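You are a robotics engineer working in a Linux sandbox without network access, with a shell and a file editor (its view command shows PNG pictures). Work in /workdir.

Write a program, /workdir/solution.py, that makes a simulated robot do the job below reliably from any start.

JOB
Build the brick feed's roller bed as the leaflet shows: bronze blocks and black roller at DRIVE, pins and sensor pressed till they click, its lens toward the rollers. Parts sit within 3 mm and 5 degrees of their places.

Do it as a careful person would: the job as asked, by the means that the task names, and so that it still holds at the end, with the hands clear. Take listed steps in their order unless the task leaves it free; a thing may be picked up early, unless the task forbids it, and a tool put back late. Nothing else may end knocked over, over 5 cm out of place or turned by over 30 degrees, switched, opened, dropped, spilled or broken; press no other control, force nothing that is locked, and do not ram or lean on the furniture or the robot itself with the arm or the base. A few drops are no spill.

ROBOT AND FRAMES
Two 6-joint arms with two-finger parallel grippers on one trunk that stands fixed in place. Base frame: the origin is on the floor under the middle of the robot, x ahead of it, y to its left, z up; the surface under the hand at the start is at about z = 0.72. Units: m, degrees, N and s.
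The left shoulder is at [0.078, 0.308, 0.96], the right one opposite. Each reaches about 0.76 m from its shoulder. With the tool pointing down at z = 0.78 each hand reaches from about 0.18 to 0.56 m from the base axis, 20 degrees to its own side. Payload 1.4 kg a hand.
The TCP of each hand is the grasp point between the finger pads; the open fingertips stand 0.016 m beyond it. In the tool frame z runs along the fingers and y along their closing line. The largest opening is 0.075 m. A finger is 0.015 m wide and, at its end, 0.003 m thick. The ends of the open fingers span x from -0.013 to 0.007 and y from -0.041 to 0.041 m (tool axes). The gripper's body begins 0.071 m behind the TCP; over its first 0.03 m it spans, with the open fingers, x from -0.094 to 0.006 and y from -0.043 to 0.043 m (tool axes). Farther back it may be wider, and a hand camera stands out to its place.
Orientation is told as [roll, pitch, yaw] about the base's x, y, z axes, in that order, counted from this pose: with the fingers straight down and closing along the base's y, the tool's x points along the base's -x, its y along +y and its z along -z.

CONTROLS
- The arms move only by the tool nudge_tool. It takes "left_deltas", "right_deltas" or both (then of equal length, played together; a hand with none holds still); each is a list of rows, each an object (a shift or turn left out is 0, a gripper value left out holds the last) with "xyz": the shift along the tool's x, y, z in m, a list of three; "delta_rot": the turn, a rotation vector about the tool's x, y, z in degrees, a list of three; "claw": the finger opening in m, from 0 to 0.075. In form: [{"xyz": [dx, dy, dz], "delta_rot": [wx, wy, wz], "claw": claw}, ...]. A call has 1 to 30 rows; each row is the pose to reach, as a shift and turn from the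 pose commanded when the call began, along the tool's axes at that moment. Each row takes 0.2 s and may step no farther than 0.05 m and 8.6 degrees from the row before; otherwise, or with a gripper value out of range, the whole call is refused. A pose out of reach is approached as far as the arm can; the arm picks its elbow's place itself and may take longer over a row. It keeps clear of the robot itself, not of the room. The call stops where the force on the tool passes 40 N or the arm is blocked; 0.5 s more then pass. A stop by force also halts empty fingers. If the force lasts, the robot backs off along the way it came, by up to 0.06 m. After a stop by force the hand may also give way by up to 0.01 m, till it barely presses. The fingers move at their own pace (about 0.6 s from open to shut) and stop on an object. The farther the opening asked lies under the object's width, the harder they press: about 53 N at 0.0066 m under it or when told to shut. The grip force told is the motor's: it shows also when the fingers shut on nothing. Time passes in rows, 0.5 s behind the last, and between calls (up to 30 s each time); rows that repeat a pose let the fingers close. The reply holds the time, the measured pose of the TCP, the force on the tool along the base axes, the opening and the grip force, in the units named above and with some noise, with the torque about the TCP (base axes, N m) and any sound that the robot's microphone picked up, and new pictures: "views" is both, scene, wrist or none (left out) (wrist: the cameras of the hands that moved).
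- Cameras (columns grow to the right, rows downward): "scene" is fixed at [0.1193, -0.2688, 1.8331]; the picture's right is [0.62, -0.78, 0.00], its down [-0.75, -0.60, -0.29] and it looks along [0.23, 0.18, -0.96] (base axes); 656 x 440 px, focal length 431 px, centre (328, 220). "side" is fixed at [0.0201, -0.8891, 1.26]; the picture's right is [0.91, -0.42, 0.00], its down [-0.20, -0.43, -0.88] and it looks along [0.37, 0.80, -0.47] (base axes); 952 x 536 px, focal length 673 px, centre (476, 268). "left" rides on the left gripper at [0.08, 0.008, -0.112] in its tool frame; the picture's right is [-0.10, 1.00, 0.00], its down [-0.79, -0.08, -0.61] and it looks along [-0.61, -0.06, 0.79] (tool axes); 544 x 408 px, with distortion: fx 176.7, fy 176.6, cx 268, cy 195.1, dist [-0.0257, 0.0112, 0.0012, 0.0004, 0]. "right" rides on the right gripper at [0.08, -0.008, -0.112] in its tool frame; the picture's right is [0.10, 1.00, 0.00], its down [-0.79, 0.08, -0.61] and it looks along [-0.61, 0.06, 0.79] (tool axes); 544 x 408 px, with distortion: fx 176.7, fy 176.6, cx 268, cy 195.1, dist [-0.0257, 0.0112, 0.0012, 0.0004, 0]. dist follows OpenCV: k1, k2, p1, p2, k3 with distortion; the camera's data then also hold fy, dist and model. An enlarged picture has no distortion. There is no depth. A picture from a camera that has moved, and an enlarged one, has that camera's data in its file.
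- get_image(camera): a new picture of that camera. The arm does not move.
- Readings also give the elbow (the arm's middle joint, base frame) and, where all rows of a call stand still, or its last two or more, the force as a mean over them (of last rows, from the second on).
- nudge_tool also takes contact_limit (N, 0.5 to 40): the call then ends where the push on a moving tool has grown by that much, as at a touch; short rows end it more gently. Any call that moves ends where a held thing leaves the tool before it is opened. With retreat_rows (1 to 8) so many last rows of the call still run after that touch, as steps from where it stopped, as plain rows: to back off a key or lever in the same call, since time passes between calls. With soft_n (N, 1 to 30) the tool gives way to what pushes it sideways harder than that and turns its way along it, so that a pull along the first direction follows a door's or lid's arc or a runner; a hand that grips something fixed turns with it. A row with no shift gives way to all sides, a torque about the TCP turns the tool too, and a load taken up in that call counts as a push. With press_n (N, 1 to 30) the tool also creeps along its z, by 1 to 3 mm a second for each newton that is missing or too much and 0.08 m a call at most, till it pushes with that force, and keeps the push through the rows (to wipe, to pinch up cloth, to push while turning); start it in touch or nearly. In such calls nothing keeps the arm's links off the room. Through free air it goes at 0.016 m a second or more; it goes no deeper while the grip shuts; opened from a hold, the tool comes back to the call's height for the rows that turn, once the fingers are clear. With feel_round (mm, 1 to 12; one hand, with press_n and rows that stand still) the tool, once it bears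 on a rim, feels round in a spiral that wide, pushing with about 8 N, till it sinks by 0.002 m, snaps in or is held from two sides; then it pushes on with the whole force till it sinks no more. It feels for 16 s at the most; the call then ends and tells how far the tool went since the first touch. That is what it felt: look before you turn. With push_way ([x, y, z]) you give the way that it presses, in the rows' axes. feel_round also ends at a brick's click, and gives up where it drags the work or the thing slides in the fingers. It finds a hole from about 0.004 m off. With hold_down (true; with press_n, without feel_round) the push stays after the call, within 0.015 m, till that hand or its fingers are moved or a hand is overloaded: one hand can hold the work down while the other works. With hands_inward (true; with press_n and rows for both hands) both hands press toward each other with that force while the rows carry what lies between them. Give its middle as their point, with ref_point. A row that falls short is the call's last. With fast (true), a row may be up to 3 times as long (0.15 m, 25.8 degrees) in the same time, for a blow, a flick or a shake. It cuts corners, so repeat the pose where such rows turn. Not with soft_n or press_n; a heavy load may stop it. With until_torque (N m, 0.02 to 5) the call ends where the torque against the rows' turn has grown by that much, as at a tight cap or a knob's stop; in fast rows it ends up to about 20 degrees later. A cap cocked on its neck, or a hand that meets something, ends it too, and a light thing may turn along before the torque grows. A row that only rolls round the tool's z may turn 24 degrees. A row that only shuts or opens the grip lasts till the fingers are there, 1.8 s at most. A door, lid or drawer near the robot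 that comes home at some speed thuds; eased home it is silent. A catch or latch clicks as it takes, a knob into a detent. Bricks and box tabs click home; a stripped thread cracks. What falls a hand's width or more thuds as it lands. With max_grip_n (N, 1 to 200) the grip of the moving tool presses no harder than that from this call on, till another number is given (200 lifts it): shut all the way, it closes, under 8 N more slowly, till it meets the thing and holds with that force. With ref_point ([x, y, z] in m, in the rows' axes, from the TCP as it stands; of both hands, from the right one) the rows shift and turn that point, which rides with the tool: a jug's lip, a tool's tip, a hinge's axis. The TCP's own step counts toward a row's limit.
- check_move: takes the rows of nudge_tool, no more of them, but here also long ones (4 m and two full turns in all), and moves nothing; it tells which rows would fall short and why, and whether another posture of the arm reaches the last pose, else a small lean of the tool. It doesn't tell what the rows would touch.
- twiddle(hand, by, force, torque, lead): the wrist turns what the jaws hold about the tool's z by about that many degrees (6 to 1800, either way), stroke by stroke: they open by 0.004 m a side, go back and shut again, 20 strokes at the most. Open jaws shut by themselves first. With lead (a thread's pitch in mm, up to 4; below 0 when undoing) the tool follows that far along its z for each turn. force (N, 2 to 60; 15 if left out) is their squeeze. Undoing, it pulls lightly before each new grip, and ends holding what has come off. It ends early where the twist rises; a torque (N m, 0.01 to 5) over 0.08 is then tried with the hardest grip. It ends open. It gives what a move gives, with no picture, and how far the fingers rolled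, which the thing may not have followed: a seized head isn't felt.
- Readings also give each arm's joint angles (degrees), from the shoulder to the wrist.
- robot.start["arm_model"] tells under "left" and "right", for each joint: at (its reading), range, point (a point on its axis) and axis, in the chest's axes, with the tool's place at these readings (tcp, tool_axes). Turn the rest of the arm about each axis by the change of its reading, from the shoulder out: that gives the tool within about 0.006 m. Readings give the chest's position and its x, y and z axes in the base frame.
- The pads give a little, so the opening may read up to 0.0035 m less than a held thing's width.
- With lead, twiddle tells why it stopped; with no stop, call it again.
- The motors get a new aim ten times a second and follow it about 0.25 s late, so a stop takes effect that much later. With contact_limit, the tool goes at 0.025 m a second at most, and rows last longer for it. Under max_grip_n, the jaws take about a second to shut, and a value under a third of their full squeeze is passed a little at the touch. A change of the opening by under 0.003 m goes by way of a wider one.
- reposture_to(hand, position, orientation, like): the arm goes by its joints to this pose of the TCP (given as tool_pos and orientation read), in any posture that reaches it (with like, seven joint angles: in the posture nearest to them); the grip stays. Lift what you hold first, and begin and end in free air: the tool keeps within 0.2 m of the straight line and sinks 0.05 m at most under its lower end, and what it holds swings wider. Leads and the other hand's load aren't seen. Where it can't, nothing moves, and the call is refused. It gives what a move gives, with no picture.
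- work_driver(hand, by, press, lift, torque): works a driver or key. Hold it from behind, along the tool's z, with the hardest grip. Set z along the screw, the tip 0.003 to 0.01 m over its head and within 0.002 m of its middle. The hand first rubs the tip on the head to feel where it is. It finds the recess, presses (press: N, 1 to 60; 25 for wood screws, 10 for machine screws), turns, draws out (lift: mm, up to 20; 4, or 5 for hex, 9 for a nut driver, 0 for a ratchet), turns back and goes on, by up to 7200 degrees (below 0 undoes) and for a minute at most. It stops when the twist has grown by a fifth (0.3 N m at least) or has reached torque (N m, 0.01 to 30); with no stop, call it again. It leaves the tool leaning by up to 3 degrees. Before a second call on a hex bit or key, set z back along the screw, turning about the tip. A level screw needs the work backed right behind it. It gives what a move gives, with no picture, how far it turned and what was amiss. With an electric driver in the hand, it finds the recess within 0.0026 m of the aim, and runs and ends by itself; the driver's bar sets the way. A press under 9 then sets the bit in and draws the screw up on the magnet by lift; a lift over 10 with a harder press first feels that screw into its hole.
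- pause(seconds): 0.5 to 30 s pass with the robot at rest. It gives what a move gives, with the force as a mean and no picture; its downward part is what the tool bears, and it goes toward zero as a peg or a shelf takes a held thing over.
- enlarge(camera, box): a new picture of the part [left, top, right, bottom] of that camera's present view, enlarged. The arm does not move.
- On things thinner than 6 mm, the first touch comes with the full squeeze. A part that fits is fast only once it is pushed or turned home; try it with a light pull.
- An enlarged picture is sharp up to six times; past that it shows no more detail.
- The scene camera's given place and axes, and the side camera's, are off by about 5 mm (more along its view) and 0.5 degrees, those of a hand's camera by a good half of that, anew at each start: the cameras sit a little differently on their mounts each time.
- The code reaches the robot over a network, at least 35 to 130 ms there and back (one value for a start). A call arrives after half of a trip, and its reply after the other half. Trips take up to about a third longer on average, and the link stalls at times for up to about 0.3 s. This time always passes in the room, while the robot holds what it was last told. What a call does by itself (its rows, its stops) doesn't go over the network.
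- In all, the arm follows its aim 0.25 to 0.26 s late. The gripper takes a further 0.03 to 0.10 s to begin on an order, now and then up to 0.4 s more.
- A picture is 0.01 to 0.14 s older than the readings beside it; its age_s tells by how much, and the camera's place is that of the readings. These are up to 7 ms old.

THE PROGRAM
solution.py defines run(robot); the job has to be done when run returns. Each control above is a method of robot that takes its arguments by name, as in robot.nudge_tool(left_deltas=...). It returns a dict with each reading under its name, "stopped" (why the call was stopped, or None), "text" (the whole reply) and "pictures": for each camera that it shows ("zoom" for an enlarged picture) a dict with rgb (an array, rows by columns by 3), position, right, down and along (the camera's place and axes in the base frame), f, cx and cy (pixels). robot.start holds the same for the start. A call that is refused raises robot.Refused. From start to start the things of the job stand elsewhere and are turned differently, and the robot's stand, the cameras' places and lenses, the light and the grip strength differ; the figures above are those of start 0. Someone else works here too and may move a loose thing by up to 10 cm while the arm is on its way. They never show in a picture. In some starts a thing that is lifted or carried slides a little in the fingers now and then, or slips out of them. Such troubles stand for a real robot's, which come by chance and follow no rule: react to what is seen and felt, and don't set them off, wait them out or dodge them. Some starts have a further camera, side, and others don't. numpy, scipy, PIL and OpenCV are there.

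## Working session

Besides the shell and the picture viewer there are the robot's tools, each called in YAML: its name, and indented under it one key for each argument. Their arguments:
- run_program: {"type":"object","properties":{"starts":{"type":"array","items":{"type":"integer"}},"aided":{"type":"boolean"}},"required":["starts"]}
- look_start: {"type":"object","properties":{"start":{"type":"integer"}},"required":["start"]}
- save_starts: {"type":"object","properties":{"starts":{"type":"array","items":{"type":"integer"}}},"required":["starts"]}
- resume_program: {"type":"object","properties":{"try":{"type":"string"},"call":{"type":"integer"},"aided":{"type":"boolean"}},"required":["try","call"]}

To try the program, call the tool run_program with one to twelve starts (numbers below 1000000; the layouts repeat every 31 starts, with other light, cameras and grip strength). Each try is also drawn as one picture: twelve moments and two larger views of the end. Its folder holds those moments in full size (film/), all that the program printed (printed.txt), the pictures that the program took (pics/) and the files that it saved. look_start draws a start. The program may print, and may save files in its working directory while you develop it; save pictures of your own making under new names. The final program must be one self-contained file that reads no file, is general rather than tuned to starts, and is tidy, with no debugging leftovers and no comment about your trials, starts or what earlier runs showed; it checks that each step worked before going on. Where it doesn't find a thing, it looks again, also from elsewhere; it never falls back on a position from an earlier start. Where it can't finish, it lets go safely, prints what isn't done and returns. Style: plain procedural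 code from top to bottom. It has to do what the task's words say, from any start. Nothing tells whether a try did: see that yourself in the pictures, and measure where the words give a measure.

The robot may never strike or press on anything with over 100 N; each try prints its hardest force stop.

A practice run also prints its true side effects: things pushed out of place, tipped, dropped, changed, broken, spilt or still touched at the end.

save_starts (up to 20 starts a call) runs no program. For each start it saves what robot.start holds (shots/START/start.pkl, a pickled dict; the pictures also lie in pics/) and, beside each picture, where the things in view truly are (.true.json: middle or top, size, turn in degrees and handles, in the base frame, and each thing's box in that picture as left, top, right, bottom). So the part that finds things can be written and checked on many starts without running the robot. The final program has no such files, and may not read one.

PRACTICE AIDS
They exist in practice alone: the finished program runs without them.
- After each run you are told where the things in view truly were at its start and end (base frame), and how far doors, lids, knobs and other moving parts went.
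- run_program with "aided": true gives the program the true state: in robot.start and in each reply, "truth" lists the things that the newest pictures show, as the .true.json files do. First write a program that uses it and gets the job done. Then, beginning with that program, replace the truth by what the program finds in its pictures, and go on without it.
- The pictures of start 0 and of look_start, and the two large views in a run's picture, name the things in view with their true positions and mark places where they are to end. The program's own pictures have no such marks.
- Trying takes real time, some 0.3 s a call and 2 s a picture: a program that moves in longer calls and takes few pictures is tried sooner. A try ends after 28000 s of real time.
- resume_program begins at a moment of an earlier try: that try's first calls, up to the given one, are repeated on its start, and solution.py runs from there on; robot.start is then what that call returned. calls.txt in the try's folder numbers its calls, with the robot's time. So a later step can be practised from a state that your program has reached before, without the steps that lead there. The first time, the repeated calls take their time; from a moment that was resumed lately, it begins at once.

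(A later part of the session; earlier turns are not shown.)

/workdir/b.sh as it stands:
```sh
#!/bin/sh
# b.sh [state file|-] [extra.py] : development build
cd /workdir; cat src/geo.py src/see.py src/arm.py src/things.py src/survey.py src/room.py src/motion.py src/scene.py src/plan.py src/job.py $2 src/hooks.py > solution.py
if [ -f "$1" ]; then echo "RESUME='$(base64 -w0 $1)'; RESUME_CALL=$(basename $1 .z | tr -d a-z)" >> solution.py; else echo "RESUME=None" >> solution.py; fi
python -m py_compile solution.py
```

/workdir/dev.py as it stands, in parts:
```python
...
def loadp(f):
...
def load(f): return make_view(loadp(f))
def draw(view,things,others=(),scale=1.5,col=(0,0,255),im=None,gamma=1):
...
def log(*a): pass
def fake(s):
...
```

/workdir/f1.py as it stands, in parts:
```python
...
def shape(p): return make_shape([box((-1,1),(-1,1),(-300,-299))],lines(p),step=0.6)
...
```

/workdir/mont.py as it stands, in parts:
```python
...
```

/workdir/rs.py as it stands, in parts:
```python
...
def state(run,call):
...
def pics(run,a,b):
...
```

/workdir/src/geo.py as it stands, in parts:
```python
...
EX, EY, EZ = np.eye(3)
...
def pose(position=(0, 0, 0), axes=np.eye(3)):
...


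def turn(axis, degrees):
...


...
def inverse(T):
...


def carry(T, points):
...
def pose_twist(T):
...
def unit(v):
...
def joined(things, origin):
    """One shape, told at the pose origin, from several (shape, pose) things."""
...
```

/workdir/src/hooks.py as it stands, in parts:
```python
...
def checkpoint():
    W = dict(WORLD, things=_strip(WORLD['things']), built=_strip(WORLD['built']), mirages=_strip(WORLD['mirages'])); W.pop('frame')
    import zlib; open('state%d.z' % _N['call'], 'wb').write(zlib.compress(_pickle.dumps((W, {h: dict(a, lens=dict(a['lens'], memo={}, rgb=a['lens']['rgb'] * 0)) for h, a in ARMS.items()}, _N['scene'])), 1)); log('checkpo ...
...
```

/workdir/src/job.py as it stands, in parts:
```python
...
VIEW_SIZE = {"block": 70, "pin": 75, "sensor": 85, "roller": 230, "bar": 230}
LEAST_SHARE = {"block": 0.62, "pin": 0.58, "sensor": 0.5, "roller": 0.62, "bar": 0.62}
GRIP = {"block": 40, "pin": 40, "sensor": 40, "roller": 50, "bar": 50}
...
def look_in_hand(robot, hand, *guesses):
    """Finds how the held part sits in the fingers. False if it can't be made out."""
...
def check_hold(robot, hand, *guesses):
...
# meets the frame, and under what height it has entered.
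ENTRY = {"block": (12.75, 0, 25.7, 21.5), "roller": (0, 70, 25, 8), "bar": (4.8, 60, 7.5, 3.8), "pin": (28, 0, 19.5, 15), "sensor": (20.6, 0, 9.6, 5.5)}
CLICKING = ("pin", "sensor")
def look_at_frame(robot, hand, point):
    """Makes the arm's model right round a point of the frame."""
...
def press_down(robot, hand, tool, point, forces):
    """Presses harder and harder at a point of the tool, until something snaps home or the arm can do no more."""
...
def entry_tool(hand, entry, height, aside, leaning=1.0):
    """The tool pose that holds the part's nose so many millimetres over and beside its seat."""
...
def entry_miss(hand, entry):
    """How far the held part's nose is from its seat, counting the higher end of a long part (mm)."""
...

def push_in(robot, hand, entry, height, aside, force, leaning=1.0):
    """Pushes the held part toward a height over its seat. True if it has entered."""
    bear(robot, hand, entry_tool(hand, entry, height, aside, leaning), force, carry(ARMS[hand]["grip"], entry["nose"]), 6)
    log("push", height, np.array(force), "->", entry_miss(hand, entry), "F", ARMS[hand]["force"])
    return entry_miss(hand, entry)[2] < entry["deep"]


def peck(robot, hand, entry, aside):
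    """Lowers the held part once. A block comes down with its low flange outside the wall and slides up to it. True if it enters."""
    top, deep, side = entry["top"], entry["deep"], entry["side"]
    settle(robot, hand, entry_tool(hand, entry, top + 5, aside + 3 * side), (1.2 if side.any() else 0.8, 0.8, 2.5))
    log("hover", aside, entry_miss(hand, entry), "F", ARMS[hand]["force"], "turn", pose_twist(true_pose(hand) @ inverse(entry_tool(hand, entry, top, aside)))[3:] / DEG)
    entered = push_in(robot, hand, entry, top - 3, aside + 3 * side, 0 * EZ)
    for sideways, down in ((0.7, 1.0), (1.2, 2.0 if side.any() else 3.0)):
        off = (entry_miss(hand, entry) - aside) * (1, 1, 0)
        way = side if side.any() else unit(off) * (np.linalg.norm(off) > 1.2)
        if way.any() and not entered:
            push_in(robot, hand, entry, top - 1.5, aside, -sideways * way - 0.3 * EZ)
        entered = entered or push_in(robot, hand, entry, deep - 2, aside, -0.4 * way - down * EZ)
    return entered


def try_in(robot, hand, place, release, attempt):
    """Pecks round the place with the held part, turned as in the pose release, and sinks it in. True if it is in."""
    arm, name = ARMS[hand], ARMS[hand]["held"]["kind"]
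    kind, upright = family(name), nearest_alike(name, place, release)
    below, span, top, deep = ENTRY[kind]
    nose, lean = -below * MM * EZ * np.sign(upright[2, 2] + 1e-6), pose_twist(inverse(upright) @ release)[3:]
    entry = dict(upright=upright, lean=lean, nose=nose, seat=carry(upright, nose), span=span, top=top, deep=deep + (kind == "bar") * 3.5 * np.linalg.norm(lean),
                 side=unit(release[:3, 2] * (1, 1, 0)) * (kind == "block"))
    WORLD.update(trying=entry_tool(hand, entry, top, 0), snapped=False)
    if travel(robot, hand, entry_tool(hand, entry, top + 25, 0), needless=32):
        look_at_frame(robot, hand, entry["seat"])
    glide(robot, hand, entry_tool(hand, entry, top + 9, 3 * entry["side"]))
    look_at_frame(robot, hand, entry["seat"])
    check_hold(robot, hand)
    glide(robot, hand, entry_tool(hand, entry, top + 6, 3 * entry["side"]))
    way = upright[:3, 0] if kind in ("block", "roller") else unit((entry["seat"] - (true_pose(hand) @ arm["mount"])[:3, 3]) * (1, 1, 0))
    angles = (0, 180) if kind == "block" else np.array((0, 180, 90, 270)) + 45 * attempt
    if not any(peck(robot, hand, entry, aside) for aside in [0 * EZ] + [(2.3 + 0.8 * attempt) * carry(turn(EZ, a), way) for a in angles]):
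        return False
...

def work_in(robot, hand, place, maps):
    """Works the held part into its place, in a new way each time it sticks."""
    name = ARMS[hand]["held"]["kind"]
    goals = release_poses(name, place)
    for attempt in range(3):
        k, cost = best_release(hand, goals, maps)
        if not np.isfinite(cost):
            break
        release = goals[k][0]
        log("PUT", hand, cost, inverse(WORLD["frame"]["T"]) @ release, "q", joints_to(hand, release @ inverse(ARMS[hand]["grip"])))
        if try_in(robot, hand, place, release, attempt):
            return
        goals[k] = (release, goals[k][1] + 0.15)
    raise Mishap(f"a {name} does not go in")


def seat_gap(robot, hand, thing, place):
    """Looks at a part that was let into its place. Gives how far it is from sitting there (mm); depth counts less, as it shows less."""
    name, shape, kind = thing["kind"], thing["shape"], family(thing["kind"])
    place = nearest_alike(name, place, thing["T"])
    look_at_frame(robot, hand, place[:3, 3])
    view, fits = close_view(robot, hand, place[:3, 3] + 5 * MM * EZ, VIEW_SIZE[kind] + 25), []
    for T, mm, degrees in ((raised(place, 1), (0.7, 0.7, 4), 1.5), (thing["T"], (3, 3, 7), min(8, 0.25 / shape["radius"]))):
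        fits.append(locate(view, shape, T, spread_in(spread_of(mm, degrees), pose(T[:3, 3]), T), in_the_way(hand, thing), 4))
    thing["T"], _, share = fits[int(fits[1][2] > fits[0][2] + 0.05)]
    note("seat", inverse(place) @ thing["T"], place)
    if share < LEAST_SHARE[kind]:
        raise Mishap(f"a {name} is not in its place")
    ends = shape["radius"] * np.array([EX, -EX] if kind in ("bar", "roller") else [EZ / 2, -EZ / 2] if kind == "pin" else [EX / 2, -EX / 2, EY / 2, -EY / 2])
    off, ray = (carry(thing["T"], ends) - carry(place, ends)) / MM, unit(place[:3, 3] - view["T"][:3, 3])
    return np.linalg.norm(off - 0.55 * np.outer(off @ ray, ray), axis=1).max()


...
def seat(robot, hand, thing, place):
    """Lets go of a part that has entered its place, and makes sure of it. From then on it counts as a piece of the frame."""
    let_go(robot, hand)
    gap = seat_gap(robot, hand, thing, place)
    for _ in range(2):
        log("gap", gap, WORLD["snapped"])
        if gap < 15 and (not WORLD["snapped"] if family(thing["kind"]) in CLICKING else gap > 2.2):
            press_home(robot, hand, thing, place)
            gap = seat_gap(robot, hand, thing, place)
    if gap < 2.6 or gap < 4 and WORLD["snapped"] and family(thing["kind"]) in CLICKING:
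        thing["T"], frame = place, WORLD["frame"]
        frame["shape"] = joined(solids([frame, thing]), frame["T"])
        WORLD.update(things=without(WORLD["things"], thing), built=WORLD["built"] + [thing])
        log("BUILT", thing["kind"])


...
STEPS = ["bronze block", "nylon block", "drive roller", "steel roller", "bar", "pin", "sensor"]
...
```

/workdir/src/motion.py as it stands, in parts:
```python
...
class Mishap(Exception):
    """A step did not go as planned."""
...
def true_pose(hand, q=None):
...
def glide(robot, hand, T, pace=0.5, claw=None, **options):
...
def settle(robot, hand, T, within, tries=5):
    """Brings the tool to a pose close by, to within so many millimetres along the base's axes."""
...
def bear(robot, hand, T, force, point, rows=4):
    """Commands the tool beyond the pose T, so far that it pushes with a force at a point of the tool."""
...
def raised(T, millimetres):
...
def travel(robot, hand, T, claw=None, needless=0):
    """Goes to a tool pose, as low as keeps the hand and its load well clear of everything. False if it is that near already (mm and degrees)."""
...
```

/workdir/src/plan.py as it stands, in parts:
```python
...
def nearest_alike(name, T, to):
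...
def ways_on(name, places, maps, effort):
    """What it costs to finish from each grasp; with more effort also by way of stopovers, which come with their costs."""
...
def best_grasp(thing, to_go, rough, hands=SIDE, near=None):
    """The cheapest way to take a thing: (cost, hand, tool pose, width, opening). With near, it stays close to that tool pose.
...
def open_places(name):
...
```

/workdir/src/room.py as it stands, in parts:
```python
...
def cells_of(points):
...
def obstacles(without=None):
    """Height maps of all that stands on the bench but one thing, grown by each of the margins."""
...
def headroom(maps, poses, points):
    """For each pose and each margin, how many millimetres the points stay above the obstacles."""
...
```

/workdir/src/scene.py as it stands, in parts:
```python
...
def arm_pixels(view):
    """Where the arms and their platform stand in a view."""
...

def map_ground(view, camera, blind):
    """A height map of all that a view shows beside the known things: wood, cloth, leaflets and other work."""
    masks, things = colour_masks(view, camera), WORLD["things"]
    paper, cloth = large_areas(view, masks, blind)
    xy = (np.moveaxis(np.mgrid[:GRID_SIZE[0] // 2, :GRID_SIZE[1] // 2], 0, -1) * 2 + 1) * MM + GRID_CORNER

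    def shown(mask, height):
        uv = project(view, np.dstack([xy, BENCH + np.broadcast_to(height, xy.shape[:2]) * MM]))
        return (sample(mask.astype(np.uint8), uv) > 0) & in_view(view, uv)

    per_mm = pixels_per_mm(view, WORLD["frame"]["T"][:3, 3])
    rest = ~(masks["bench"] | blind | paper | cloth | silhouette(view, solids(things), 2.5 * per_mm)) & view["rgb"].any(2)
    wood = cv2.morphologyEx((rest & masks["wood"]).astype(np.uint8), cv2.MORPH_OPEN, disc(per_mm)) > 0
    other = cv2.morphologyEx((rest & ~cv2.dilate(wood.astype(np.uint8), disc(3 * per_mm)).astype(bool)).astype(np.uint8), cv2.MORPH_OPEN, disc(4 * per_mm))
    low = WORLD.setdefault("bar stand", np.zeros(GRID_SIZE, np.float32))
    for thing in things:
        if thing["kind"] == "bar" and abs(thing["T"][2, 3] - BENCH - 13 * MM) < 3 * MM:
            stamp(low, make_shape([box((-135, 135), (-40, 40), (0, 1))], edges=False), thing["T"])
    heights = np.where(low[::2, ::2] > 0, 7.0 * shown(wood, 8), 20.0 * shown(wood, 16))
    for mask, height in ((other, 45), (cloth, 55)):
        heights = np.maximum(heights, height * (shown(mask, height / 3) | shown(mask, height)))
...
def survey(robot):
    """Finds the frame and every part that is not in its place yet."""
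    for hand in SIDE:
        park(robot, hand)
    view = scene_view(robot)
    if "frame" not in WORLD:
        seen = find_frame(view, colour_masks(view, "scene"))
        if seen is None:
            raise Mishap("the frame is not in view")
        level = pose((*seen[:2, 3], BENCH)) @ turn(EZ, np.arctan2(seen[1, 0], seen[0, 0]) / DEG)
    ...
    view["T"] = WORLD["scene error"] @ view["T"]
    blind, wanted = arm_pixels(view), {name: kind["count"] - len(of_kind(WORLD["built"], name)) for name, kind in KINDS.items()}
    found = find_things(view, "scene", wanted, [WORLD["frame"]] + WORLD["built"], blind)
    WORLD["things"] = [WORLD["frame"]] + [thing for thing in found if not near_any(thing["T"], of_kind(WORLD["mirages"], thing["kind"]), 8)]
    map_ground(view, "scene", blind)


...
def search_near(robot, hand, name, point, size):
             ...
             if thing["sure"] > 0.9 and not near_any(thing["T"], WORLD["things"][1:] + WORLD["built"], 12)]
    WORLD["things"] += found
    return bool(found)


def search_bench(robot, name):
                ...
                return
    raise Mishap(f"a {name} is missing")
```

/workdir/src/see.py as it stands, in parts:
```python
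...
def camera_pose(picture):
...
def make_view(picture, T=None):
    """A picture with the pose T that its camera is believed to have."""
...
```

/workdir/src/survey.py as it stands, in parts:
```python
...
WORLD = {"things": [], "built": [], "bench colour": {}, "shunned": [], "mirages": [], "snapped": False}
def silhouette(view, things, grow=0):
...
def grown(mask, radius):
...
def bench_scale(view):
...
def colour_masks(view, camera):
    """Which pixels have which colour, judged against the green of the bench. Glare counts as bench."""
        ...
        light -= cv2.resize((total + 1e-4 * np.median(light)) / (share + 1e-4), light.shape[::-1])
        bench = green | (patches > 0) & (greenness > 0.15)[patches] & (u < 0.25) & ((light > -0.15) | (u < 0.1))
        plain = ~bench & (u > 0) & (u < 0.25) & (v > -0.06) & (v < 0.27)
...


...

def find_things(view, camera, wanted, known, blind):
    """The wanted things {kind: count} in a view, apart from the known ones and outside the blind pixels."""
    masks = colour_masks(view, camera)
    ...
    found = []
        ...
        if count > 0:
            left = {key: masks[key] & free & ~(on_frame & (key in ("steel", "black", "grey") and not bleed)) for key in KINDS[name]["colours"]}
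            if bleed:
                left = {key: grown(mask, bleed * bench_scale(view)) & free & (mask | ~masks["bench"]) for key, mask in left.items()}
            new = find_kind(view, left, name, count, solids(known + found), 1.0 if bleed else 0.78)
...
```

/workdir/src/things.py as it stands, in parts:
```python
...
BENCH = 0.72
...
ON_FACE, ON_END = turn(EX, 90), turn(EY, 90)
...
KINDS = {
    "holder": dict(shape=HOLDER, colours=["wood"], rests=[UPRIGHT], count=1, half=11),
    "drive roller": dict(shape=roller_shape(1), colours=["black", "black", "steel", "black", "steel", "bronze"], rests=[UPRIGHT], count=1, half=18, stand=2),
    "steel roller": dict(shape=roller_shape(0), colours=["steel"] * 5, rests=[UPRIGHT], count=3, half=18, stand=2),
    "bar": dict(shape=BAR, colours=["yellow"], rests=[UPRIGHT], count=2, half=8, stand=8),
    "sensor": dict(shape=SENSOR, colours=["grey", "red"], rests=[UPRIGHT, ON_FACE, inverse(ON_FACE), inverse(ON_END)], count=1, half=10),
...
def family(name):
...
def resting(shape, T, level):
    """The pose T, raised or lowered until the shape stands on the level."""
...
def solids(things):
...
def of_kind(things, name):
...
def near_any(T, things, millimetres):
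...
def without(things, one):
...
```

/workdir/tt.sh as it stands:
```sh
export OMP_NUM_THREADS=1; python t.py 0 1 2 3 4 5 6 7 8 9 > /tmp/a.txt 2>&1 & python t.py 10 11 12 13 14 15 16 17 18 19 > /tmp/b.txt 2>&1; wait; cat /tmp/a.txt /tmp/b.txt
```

```bash
cd /workdir && cp -r src old/src16 && python - <<'EOF'
import re
p='src/job.py'; s=open(p).read()
def rep(a,b,cnt=1):
    global s
    assert s.count(a)>=1, a
    s=s.replace(a,b)
rep('LEAST_SHARE = {"block": 0.62, "pin": 0.58, "sensor": 0.5, "roller": 0.62, "bar": 0.62}','LEAST_SHARE = {"block": 0.62, "pin": 0.58, "sensor": 0.5, "roller": 0.52, "bar": 0.6}')
rep('"roller": (0, 70, 25, 8), "bar": (4.8, 60, 7.5, 3.8), "pin": (28, 0, 19.5, 15)','"roller": (0, 0, 26, 14.5), "bar": (4.8, 60, 7.5, 3.8), "pin": (28, 0, 19.5, 12)')
a=s.index('def push_in('); b=s.index('def work_in(')
s=s[:a]+'''def push_in(robot, hand, entry, height, aside, force, leaning=1.0):
    """Pushes the held part toward a height over its seat. Gives the height that it gets to."""
    bear(robot, hand, entry_tool(hand, entry, height, aside, leaning), force, carry(ARMS[hand]["grip"], entry["nose"]), 6)
    log("push", height, np.array(force), "->", entry_miss(hand, entry), "F", ARMS[hand]["force"])
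    return entry_miss(hand, entry)[2]


def peck(robot, hand, entry, aside):
    """Lowers the held part once. Blocks and rollers come down with their low end clear of the wall and slide up to it. True if it enters."""
    top, deep, side = entry["top"], entry["deep"], entry["side"]
    settle(robot, hand, entry_tool(hand, entry, top + 5, aside + 3 * side), (1.2 if side.any() else 0.8, 0.8, 2.5))
    log("hover", aside, entry_miss(hand, entry), "F", ARMS[hand]["force"], "turn", pose_twist(true_pose(hand) @ inverse(entry_tool(hand, entry, top, aside)))[3:] / DEG)
    for weight in (0, 0.7, 1.4):
        height = push_in(robot, hand, entry, top - 3, aside + 3 * side, -weight * EZ)
        if height < top - 0.3:
            break
    for sideways, down in ((0.7, 1.0), (1.2, 2.0 if side.any() else 3.0)):
        off = (entry_miss(hand, entry) - aside) * (1, 1, 0)
        way = side if side.any() else unit(off) * (np.linalg.norm(off) > 1.2 and height > top - 4)
        if way.any() and height > deep:
            height = push_in(robot, hand, entry, top - 1.5 if height > top - 4 else height, aside, -sideways * way - (0.3 + weight) * EZ)
        if height > deep:
            height = push_in(robot, hand, entry, min(top - 6.3, deep + 1), aside, -0.4 * way - (down + weight / 2) * EZ)
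    return height < deep


def try_in(robot, hand, place, release, attempt):
    """Pecks round the place with the held part, turned as in the pose release, and sinks it in. True if it is in."""
    arm, name = ARMS[hand], ARMS[hand]["held"]["kind"]
    kind, upright = family(name), nearest_alike(name, place, release)
    below, span, top, deep = ENTRY[kind]
    nose, lean = -below * MM * EZ * np.sign(upright[2, 2] + 1e-6), pose_twist(inverse(upright) @ release)[3:]
    side = unit(np.cross(upright[:3, :3] @ lean, EZ)) * {"block": 1, "roller": -1}.get(kind, 0)
    entry = dict(upright=upright, lean=lean, nose=nose, seat=carry(upright, nose), span=span, top=top, side=side,
                 deep=deep + (kind == "bar") * 3.5 * np.linalg.norm(lean))
    WORLD.update(trying=entry_tool(hand, entry, top, 0), snapped=False)
    if travel(robot, hand, entry_tool(hand, entry, top + 25, 0), needless=32):
        look_at_frame(robot, hand, entry["seat"])
    glide(robot, hand, entry_tool(hand, entry, top + 9, 3 * side))
    look_at_frame(robot, hand, entry["seat"])
    check_hold(robot, hand)
    glide(robot, hand, entry_tool(hand, entry, top + 6, 3 * side))
    way = np.cross(side, EZ) if side.any() else unit((entry["seat"] - (true_pose(hand) @ arm["mount"])[:3, 3]) * (1, 1, 0))
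    angles = (0, 180) if side.any() else np.array((180, 0, 90, 270)) + 45 * attempt
    if not any(peck(robot, hand, entry, aside) for aside in [0 * EZ] + [(2.3 + 0.8 * attempt) * carry(turn(EZ, a), way) for a in angles]):
        return False
    aside = entry_miss(hand, entry) * (1, 1, 0)
    if kind == "block":
        for leaning, sideways in ((0.3, 0), (-0.3, 0.5), (0.5, -0.5)):
            if push_in(robot, hand, entry, 13, aside, sideways * side - (1 + 2 * abs(sideways)) * EZ, leaning) < 17.5:
                break
    elif kind in CLICKING:
        if np.linalg.norm(aside) < 6:
            press_down(robot, hand, entry_tool(hand, entry, 1, aside, 0.3), carry(arm["grip"], nose), (3, 7, 11, 15))
        if WORLD["snapped"]:
            return True
        look_at_frame(robot, hand, entry["seat"])
    else:
        push_in(robot, hand, entry, 0, aside, -EZ, kind == "bar")
    if kind == "roller":
        entry.update(span=70, deep=8)
    look_in_hand(robot, hand)
    log("in at", entry_miss(hand, entry))
    miss = entry_miss(hand, entry)
    return miss[2] < entry["deep"] + (-1 if kind == "block" else 1) and np.linalg.norm(miss[:2]) < (3.5 if kind in CLICKING else 7)


'''+s[b:]
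rep('ends = shape["radius"] * np.array(','ends = min(shape["radius"], 0.07) * np.array(')
rep('''        if gap < 15 and (not WORLD["snapped"] if family(thing["kind"]) in CLICKING else gap > 2.2):''','''        over_it = gap < 15 and np.linalg.norm(thing["T"][:2, 3] - place[:2, 3]) < 4.5 * MM
        if over_it and (not WORLD["snapped"] if family(thing["kind"]) in CLICKING else gap > 2.2):''')
open(p,'w').write(s)
EOF
cat rs.py; cat t3.py; grep -v "  see" runs/015_start6/log.txt | awk '$1>=532 && $1<=545' | cut -c1-170; grep "  see" runs/015_start6/log.txt | awk '$1>=532 && $1<=536' | cut -c1-170
```

```text
exec(open('dev.py').read())
import zlib
def state(run,call):
    n=max(int(os.path.basename(f)[5:-2]) for f in glob.glob(f'runs/{run}/state*.z') if int(os.path.basename(f)[5:-2])<=call)
    W,A,_=pickle.loads(zlib.decompress(open(f'runs/{run}/state{n}.z','rb').read())); WORLD.clear(); WORLD.update(W); ARMS.update(A)
    for t in WORLD['things']+WORLD['built']+WORLD['mirages']: t['shape']=FRAME if t['kind']=='frame' else KINDS[t['kind']]['shape']
    fr=WORLD['frame']=WORLD['things'][0]
    for t in WORLD['built']: fr['shape']=joined(solids([fr,t]),fr['T'])
def pics(run,a,b):
    calls=[int(l.split()[0]) for l in open(f'runs/{run}/calls.txt') if l.split()[-1]=='enlarge']
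    files=sorted(glob.glob(f'runs/{run}/pics/*zoom.png'),key=lambda f:int(os.path.basename(f).split('_')[0])); assert len(calls)==len(files),(len(calls),len(files))
    return [f for c,f in zip(calls,files) if a<=c<=b]
def resurvey(run,a,b):
    v=stitch([loadp(f) for f in pics(run,a,b)]); g=globals(); g['park']=lambda *a:None; g['scene_view']=lambda r:v
    for h in SIDE: ARMS[h].update(q=PARKED,held=None)
    survey(None); return v
def around(v,p,mm=110,scale=2):
    u=project(v,np.array(p)); r=int(mm*pixels_per_mm(v,np.array(p))); im=draw(v,solids(WORLD['things'][1:]),scale=1); x,y=u.astype(int)
    return cv2.resize(im[max(y-r,0):y+r,max(x-r,0):x+r],None,fx=scale,fy=scale,interpolation=cv2.INTER_CUBIC)
exec(open('dev.py').read())
def lean(T): return '%d/%d'%(np.degrees(np.arccos(-T[2,2]))*np.sign(-T[2,0]+1e-6),np.degrees(np.arcsin(T[2,1])))
only=os.environ.get('ONLY','')
for s in map(int,sys.argv[1:]):
    fake(s); line='%d (%.2f,%.2f)'%(s,*WORLD['frame']['T'][:2,3]); t0=time.time()
    for name in STEPS:
        out=[]
        while open_places(name):
            places=open_places(name); t=of_kind(WORLD['things'],name)[0]; j=0
            if name[:3] in only or not only:
              try:
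                t,to_go,rough,stops,onward=best_plan(name); c,h,tool,w,o=best_grasp(t,to_go,rough)
                ARMS[h].update(grip=inverse(tool)@t['T'],width=w); maps=obstacles(t)
                j=int(np.argmin([best_release(h,release_poses(name,p),maps)[1]+0.3*(p[0,3]<WORLD['frame']['T'][0,3]) for p in places]))
                out.append('%.1f%s%s(%s)'%(c,h[0],'R' if rough else 's' if len(stops) else '',lean(tool)) if c>1.7 else '.')
              except Mishap: out.append('NO(%d,%d)'%tuple(1000*t['T'][:2,3]))
            t['T']=places[j]; fr=WORLD['frame']; fr['shape']=joined(solids([fr,t]),fr['T']); WORLD.update(things=without(WORLD['things'],t),built=WORLD['built']+[t])
        line+=' '+name[:2]+':'+''.join(out)
    print(line,'%.0fs'%(time.time()-t0),flush=True)
532 seat [-0.   0.7 -0.4 -0.1 -0.5 -0.2]
532 gap 1.25 False
532 gap 1.25 False
532 BUILT steel roller
532 checkpoint
532 plan steel roller 0 0.18 [ 598.8 -312.9  742.9]
535 MISHAP a steel roller is not where it was
537   > nudge_tool r {'max_grip_n': 200} F [1.7 0.3 0.7] w 58.40 g 0.10  
538   > nudge_tool r {'contact_limit': 30} F [ 1.2  0.4 -1.8] w 58.40 g 0.10  
532   see roller 0.79 [-0.   0.7 -1.4 -0.1 -0.5 -0.2]
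532   see roller 0.79 [ 1.7 -0.8 -4.6  0.6 -0.6 -0.2]
534   see roller 0.67 [ 1.1  0.3 -5.2 -0.1  0.7  0.4]
```

```bash
cd /workdir && cat dev.py | head -50; ./b.sh - && export OMP_NUM_THREADS=1 && cat > x.py <<'EOF'
exec(open('rs.py').read())
run='015_start6'; state(run,533)
RAW,SEEN,F=pickle.load(open(f'runs/{run}/raw.pkl','rb'))
rec=[r for r in SEEN if r[0]==534][0]
f=pics(run,534,535); p0,p1=loadp(f[0]),loadp(f[1])
C=rec[2]['T']@inverse(camera_pose(p0)); v=make_view(p1,C@camera_pose(p1))
t=[t for t in WORLD['things'] if t['kind']=='steel roller']; print([x['T'][:3,3] for x in t])
WORLD['things']=without(WORLD['things'],min(t,key=lambda t:abs(t['T'][0,3]-0.5988)))
m=colour_masks(v,'right'); print(WORLD['bench colour'])
found=find_things(v,'right',{'steel roller':1},WORLD['things']+WORLD['built'],np.zeros(v['rgb'].shape[:2],bool))
print([(x['sure'],x['T'][:3,3]) for x in found])
im=np.hstack([draw(v,solids(found),scale=1),np.dstack([m['steel'],m['bench'],m['wood']]).astype(np.uint8)*255]); cv2.imwrite('x.png',im)
EOF
python x.py
```

```text
import json,pickle,glob,sys,time,os
for _f in ('geo','see','arm','things','survey','room','motion','scene','plan','job'):
    if os.path.exists(f'/workdir/src/{_f}.py'): exec(compile(open(f'/workdir/src/{_f}.py').read(),f'src/{_f}.py','exec'))
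from mont import mont
np.set_printoptions(suppress=True,linewidth=200,precision=2)
def loadp(f):
    c=json.load(open(f[:-4]+'.json')); c['rgb']=cv2.imread(f)[:,:,::-1].copy(); return c
def load(f): return make_view(loadp(f))
def draw(view,things,others=(),scale=1.5,col=(0,0,255),im=None,gamma=1):
    if im is None: im=cv2.resize((255*(view['rgb'][:,:,::-1]/255.)**gamma).astype(np.uint8),None,fx=scale,fy=scale,interpolation=cv2.INTER_CUBIC)
    for k,(s,T) in enumerate(things):
        l=outline(view,s,T,list(others)+[t for j,t in enumerate(things) if j!=k],3000)
        for u in l['uv']:
            x,y=np.round((u+.5)*scale-.5).astype(int); im[y,x]=col
    return im
STARTS=range(20)
def log(*a): pass
def fake(s):
    "world from the stored survey of a start"
    WORLD.clear(); WORLD.update({'bench colour':{},'built':[],'shunned':[],'mirages':[],'snapped':False})
    v=pickle.load(open(f'/tmp/sv{s}.pkl','rb')); v['T'],F,th=pickle.load(open(f'/tmp/th{s}.pkl','rb'))
    for t in th: t['shape']=KINDS[t['kind']]['shape']
    WORLD['frame']={'kind':'frame','shape':FRAME,'T':F}; WORLD['things']=[WORLD['frame']]+th
    for h in SIDE: ARMS[h]={'q':PARKED,'model':np.zeros(18),'held':None}
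    tr=json.load(open(glob.glob(f'shots/{s}/pics/*scene*.true.json')[0])); tr=tr['things'] if isinstance(tr,dict) else tr
    off=np.median([min((x['T'][:3,3]-t['centre'] for x in th),key=np.linalg.norm) for t in tr],0)
    for h in SIDE: ARMS[h]['model'][15:17]=off[:2]/MM
    map_ground(v,'scene',arm_pixels(v)); return v
def hmap():
    h=obstacles()[150:900,150:1450,1]; return cv2.applyColorMap(np.clip(np.sqrt(h)*24,0,255).astype(np.uint8),cv2.COLORMAP_TURBO)[::-1,::-1]
[array([ 0.67, -0.31,  0.74]), array([ 0.6 , -0.31,  0.74])]
{'scene': (np.float32(-0.15657091), np.float32(-0.17620277)), 'right': (np.float32(-0.15851927), np.float32(-0.17437506))}
[]
```

View /workdir/x.png

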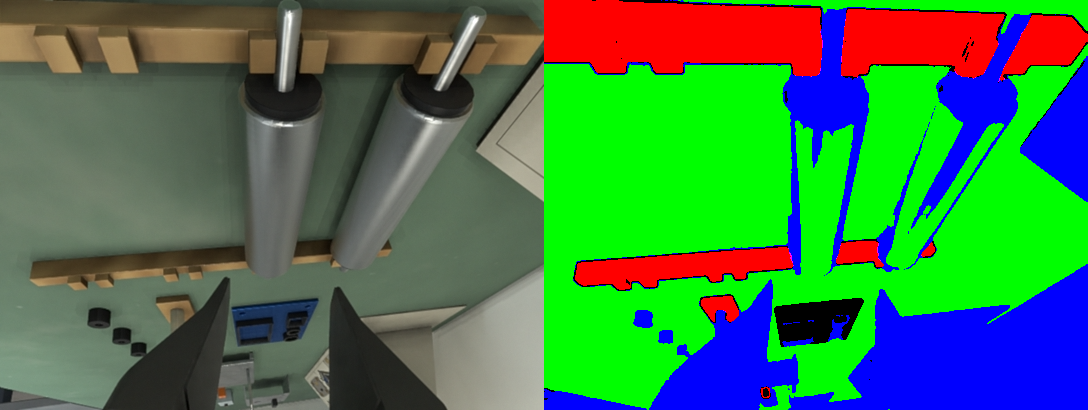

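```bash
cd /workdir && export OMP_NUM_THREADS=1 && python - <<'EOF'
def edit(p,*pairs):
    s=open(p).read()
    for a,b in zip(pairs[::2],pairs[1::2]):
        assert s.count(a)==1,(p,a,s.count(a)); s=s.replace(a,b)
    open(p,'w').write(s)
open('ed.py','w').write('''def edit(p,*pairs):
    p='/workdir/src/'+p+'.py'; s=open(p).read()
    for a,b in zip(pairs[::2],pairs[1::2]):
        assert s.count(a)==1,(p,a,s.count(a)); s=s.replace(a,b)
    open(p,'w').write(s)
''')
edit('src/survey.py','((light > -0.15) | (u < 0.1))','((light > (-0.15 if camera == "scene" else 0.6)) | (u < 0.1))',
'def find_things(view, camera, wanted, known, blind):\n    """The wanted things {kind: count} in a view, apart from the known ones and outside the blind pixels."""',
'def find_things(view, camera, wanted, known, blind, mirages=()):\n    """The wanted things {kind: count} in a view, apart from the known ones, from mirages and from the blind pixels."""',
'''            left = {key: masks[key] & free & ~(on_frame & (key in ("steel", "black", "grey") and not bleed)) for key in KINDS[name]["colours"]}
''','''            real = free & ~silhouette(view, solids(of_kind(mirages, name)), 2)
            left = {key: masks[key] & real & ~(on_frame & (key in ("steel", "black", "grey") and not bleed)) for key in KINDS[name]["colours"]}
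''','grown(mask, bleed * bench_scale(view)) & free &','grown(mask, bleed * bench_scale(view)) & real &')
edit('src/scene.py','''def map_ground(view, camera, blind):
    """A height map of all that a view shows beside the known things: wood, cloth, leaflets and other work."""
    masks, things = colour_masks(view, camera), WORLD["things"]
''','''def map_ground():
    """A height map of all that the last survey showed beside the known things: wood, cloth, leaflets and other work."""
    view, things = WORLD["overview"], WORLD["things"]
    masks, blind = colour_masks(view, "scene"), view["blind"]
''',
'''    rest = ~(masks["bench"] | blind | paper | cloth | silhouette(view, solids(things), 2.5 * per_mm)) & view["rgb"].any(2)
''','''    view["known"] |= silhouette(view, solids(things), 2.5 * per_mm)
    rest = ~(masks["bench"] | blind | paper | cloth | view["known"]) & view["rgb"].any(2)
''',
'''    blind, wanted = arm_pixels(view), {name: kind["count"] - len(of_kind(WORLD["built"], name)) for name, kind in KINDS.items()}
    found = find_things(view, "scene", wanted, [WORLD["frame"]] + WORLD["built"], blind)
    WORLD["things"] = [WORLD["frame"]] + [thing for thing in found if not near_any(thing["T"], of_kind(WORLD["mirages"], thing["kind"]), 8)]
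    map_ground(view, "scene", blind)
''','''    view.update(blind=arm_pixels(view), known=False)
    wanted = {name: kind["count"] - len(of_kind(WORLD["built"], name)) for name, kind in KINDS.items()}
    found = find_things(view, "scene", wanted, [WORLD["frame"]] + WORLD["built"], view["blind"], WORLD["mirages"])
    WORLD.update(things=[WORLD["frame"]] + found, overview=view)
    map_ground()
''',
'''    WORLD["things"] += found
    return bool(found)''','''    WORLD["things"] += found
    map_ground()
    return bool(found)''',
'''    raise Mishap(f"a {name} is missing")''','''    WORLD["mirages"] = []
    raise Mishap(f"a {name} is missing")''')
s=open('dev.py').read().replace("map_ground(v,'scene',arm_pixels(v)); return v","v.update(blind=arm_pixels(v),known=False); WORLD['overview']=v; map_ground(); return v"); open('dev.py','w').write(s)
edit('src/hooks.py',"W.pop('frame')","W.pop('frame'); W.pop('overview', 0)","    for t in WORLD['built']: fr['shape']","    g = globals(); mg = map_ground; g['map_ground'] = lambda: 'overview' in WORLD and mg()\n    for t in WORLD['built']: fr['shape']")
EOF
grep -n "map_ground" *.py tt.sh | grep -v solution; python x.py
```

```text
dev.py:28:    v.update(blind=arm_pixels(v),known=False); WORLD['overview']=v; map_ground(); return v
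[array([ 0.67, -0.31,  0.74]), array([ 0.6 , -0.31,  0.74])]
{'scene': (np.float32(-0.15657091), np.float32(-0.17620277)), 'right': (np.float32(-0.15851927), np.float32(-0.17437506))}
[(0.9864406779661017, array([ 0.6 , -0.31,  0.74]))]
```

View /workdir/x.png

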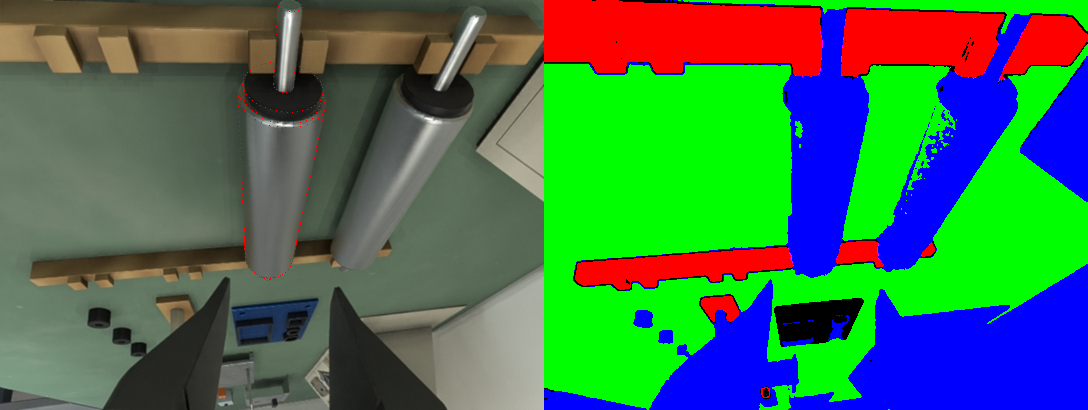

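```bash
cd /workdir && ls runs/015_start3/*roller.jpg | head -30; python mont.py x.png 2 1.6 runs/015_start3/o0529*roller.jpg runs/015_start3/o0544*roller.jpg runs/015_start3/o0484*roller.jpg runs/015_start3/o0593*roller.jpg 2>&1 | tail -1
```

```text
runs/015_start3/o0472_7_roller.jpg
runs/015_start3/o0474_8_roller.jpg
runs/015_start3/o0479_9_roller.jpg
runs/015_start3/o0484_2_roller.jpg
runs/015_start3/o0522_3_roller.jpg
runs/015_start3/o0527_5_roller.jpg
runs/015_start3/o0527_6_roller.jpg
runs/015_start3/o0530_7_roller.jpg
runs/015_start3/o0532_8_roller.jpg
runs/015_start3/o0538_9_roller.jpg
runs/015_start3/o0544_2_roller.jpg
runs/015_start3/o0566_3_roller.jpg
runs/015_start3/o0571_6_roller.jpg
runs/015_start3/o0588_7_roller.jpg
runs/015_start3/o0593_0_roller.jpg
runs/015_start3/o0593_9_roller.jpg
runs/015_start3/o0605_3_roller.jpg
runs/015_start3/o0605_4_roller.jpg
runs/015_start3/o0615_7_roller.jpg
runs/015_start3/o0615_8_roller.jpg
runs/015_start3/o0617_9_roller.jpg
runs/015_start3/o0619_0_roller.jpg
runs/015_start3/o0627_1_roller.jpg
runs/015_start3/o0632_4_roller.jpg
runs/015_start3/o0651_5_roller.jpg
runs/015_start3/o0656_8_roller.jpg
runs/015_start3/o0661_9_roller.jpg
runs/015_start3/o0666_1_roller.jpg
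runs/015_start3/o0666_2_roller.jpg
runs/015_start3/o0668_3_roller.jpg
AttributeError: 'NoneType' object has no attribute 'shape'
```

View /workdir/x.png

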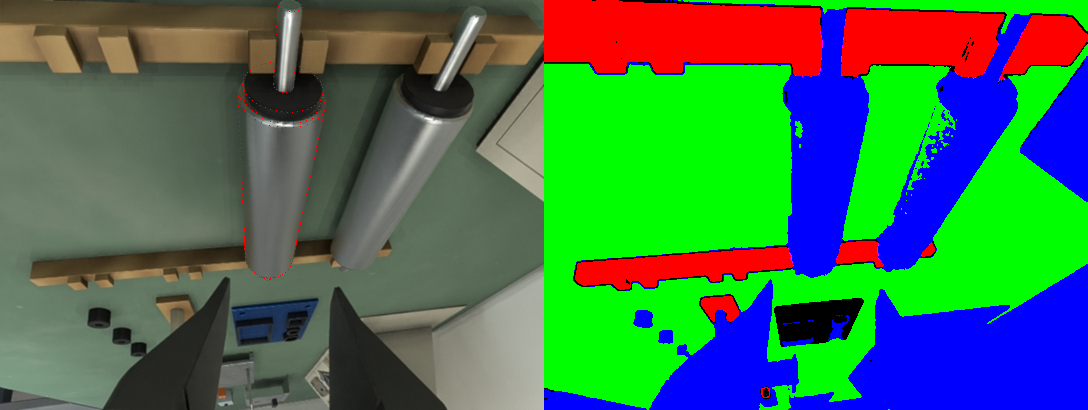

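```bash
cd /workdir && python mont.py x.png 2 1.6 runs/015_start3/o0530*roller.jpg runs/015_start3/o0544*roller.jpg runs/015_start3/o0484*roller.jpg runs/015_start3/o0593_0*roller.jpg 2>&1 | tail -1
```

```text
(no output)
```

View /workdir/x.png

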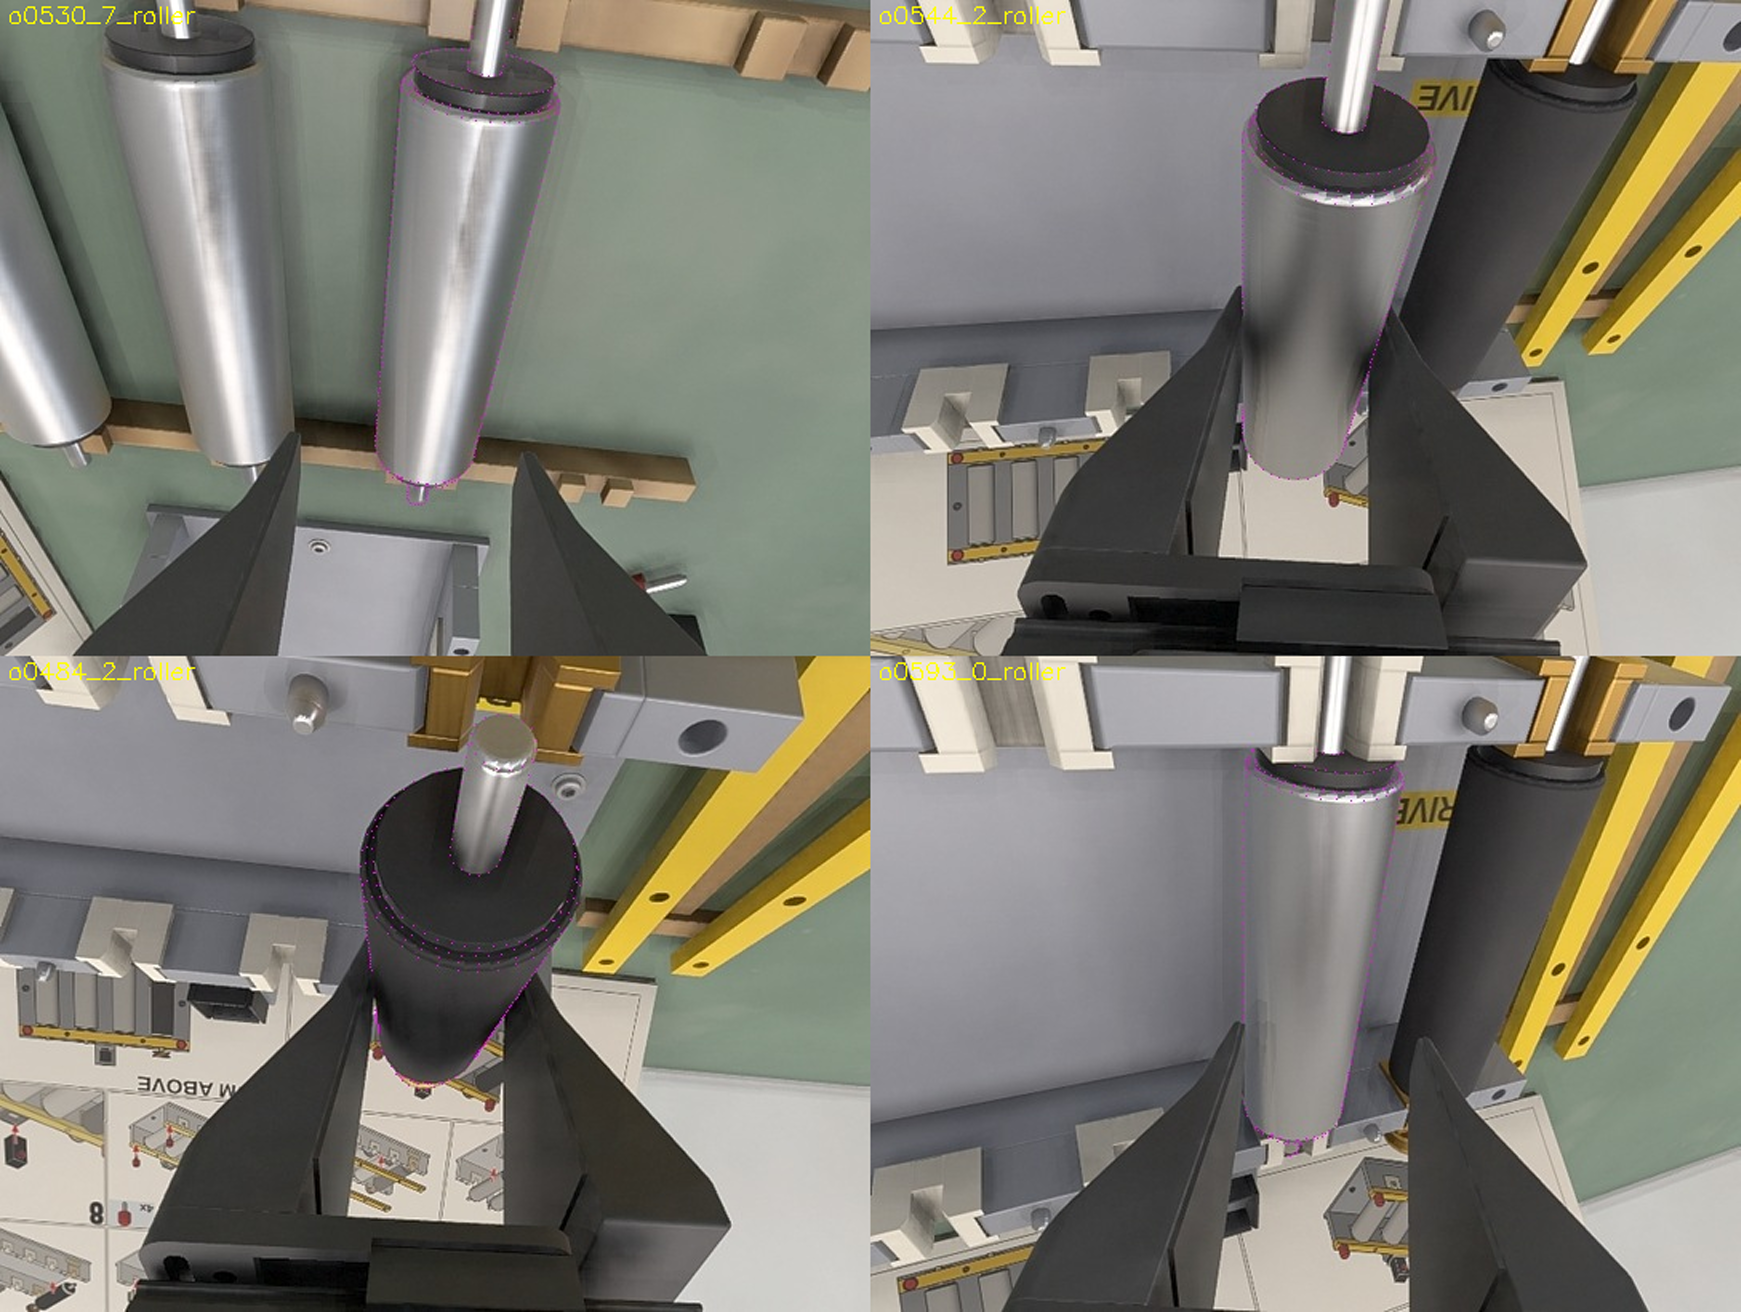

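```bash
cd /workdir && ls /tmp/sv*.pkl | wc -l && cat > mc.py <<'EOF'
exec(open('dev.py').read())
name=sys.argv[1].replace('_',' '); ims=[]
for s in map(int,sys.argv[2:]):
    fake(s); rng=np.random.default_rng(s)
    for n in STEPS[:STEPS.index(name)+1]:
        while len(open_places(n))>(n==name):
            t=of_kind(WORLD['things'],n)[0]; t['T']=open_places(n)[0]; fr=WORLD['frame']; fr['shape']=joined(solids([fr,t]),fr['T']); WORLD.update(things=without(WORLD['things'],t),built=WORLD['built']+[t])
    t=of_kind(WORLD['things'],name)[0]; maps=obstacles(t); to_go,stops,onward=ways_on(name,open_places(name),maps,2)
    real=obstacles; g=globals(); g['obstacles']=lambda without=None: maps
    WORLD['things']=without(WORLD['things'],t); im=np.ascontiguousarray(cv2.applyColorMap(np.clip(np.sqrt(maps[...,1])*24,0,255).astype(np.uint8),cv2.COLORMAP_BONE)); res=[]
    F=WORLD['frame']['T'][:2,3]
    while len(res)<130:
        p=np.r_[rng.uniform(0.25,F[0]+0.15),rng.uniform(F[1]-0.2,F[1]+0.22)]
        inside=(np.abs(p-F)<(0.064,0.135)).all()
        if inside and name=='pin': continue
        rest=ON_END@turn(EY,13) if name=='pin' else KINDS[name]['rests'][rng.integers(4)]
        T=resting(t['shape'],pose((*p,BENCH))@turn(EZ,rng.uniform(0,360))@(turn(EY,77) if name=='pin' else rest),BENCH+0.0062*inside)
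        if headroom(maps[...,1:2],raised(T,1.5)[None],t['shape']['points'])[0,0]<0: continue
        t['T']=T; c=best_grasp(t,to_go,True)[0]; res.append(c)
        col=(0,255,0) if c<3 else (0,255,255) if c<6 else (0,128,255) if np.isfinite(c) else (0,0,255)
        a,b=cells_of(carry(T,[(0,0,0),(0,0,-0.026*(name=='pin'))])); cv2.circle(im,(int(a[1]),int(a[0])),7,col,-1); cv2.line(im,(int(a[1]),int(a[0])),(int(b[1]),int(b[0])),col,3)
    g['obstacles']=real; res=np.array(res); print(s,name,(res<3).mean(),(res<6).mean(),np.isfinite(res).mean(),flush=True)
    ims.append(im[200:780,400:1150][::-1,::-1]); cv2.imwrite('mc_%s.png'%sys.argv[1],np.hstack(ims))
EOF
export OMP_NUM_THREADS=1; (python mc.py pin 3 14; python mc.py nylon_block 1 6; ONLY=pin python t3.py 1 2 14 15 16 17 19) > mc.txt 2>&1 &
sleep 20; cat mc.txt; ./b.sh -
```

```text
20
```

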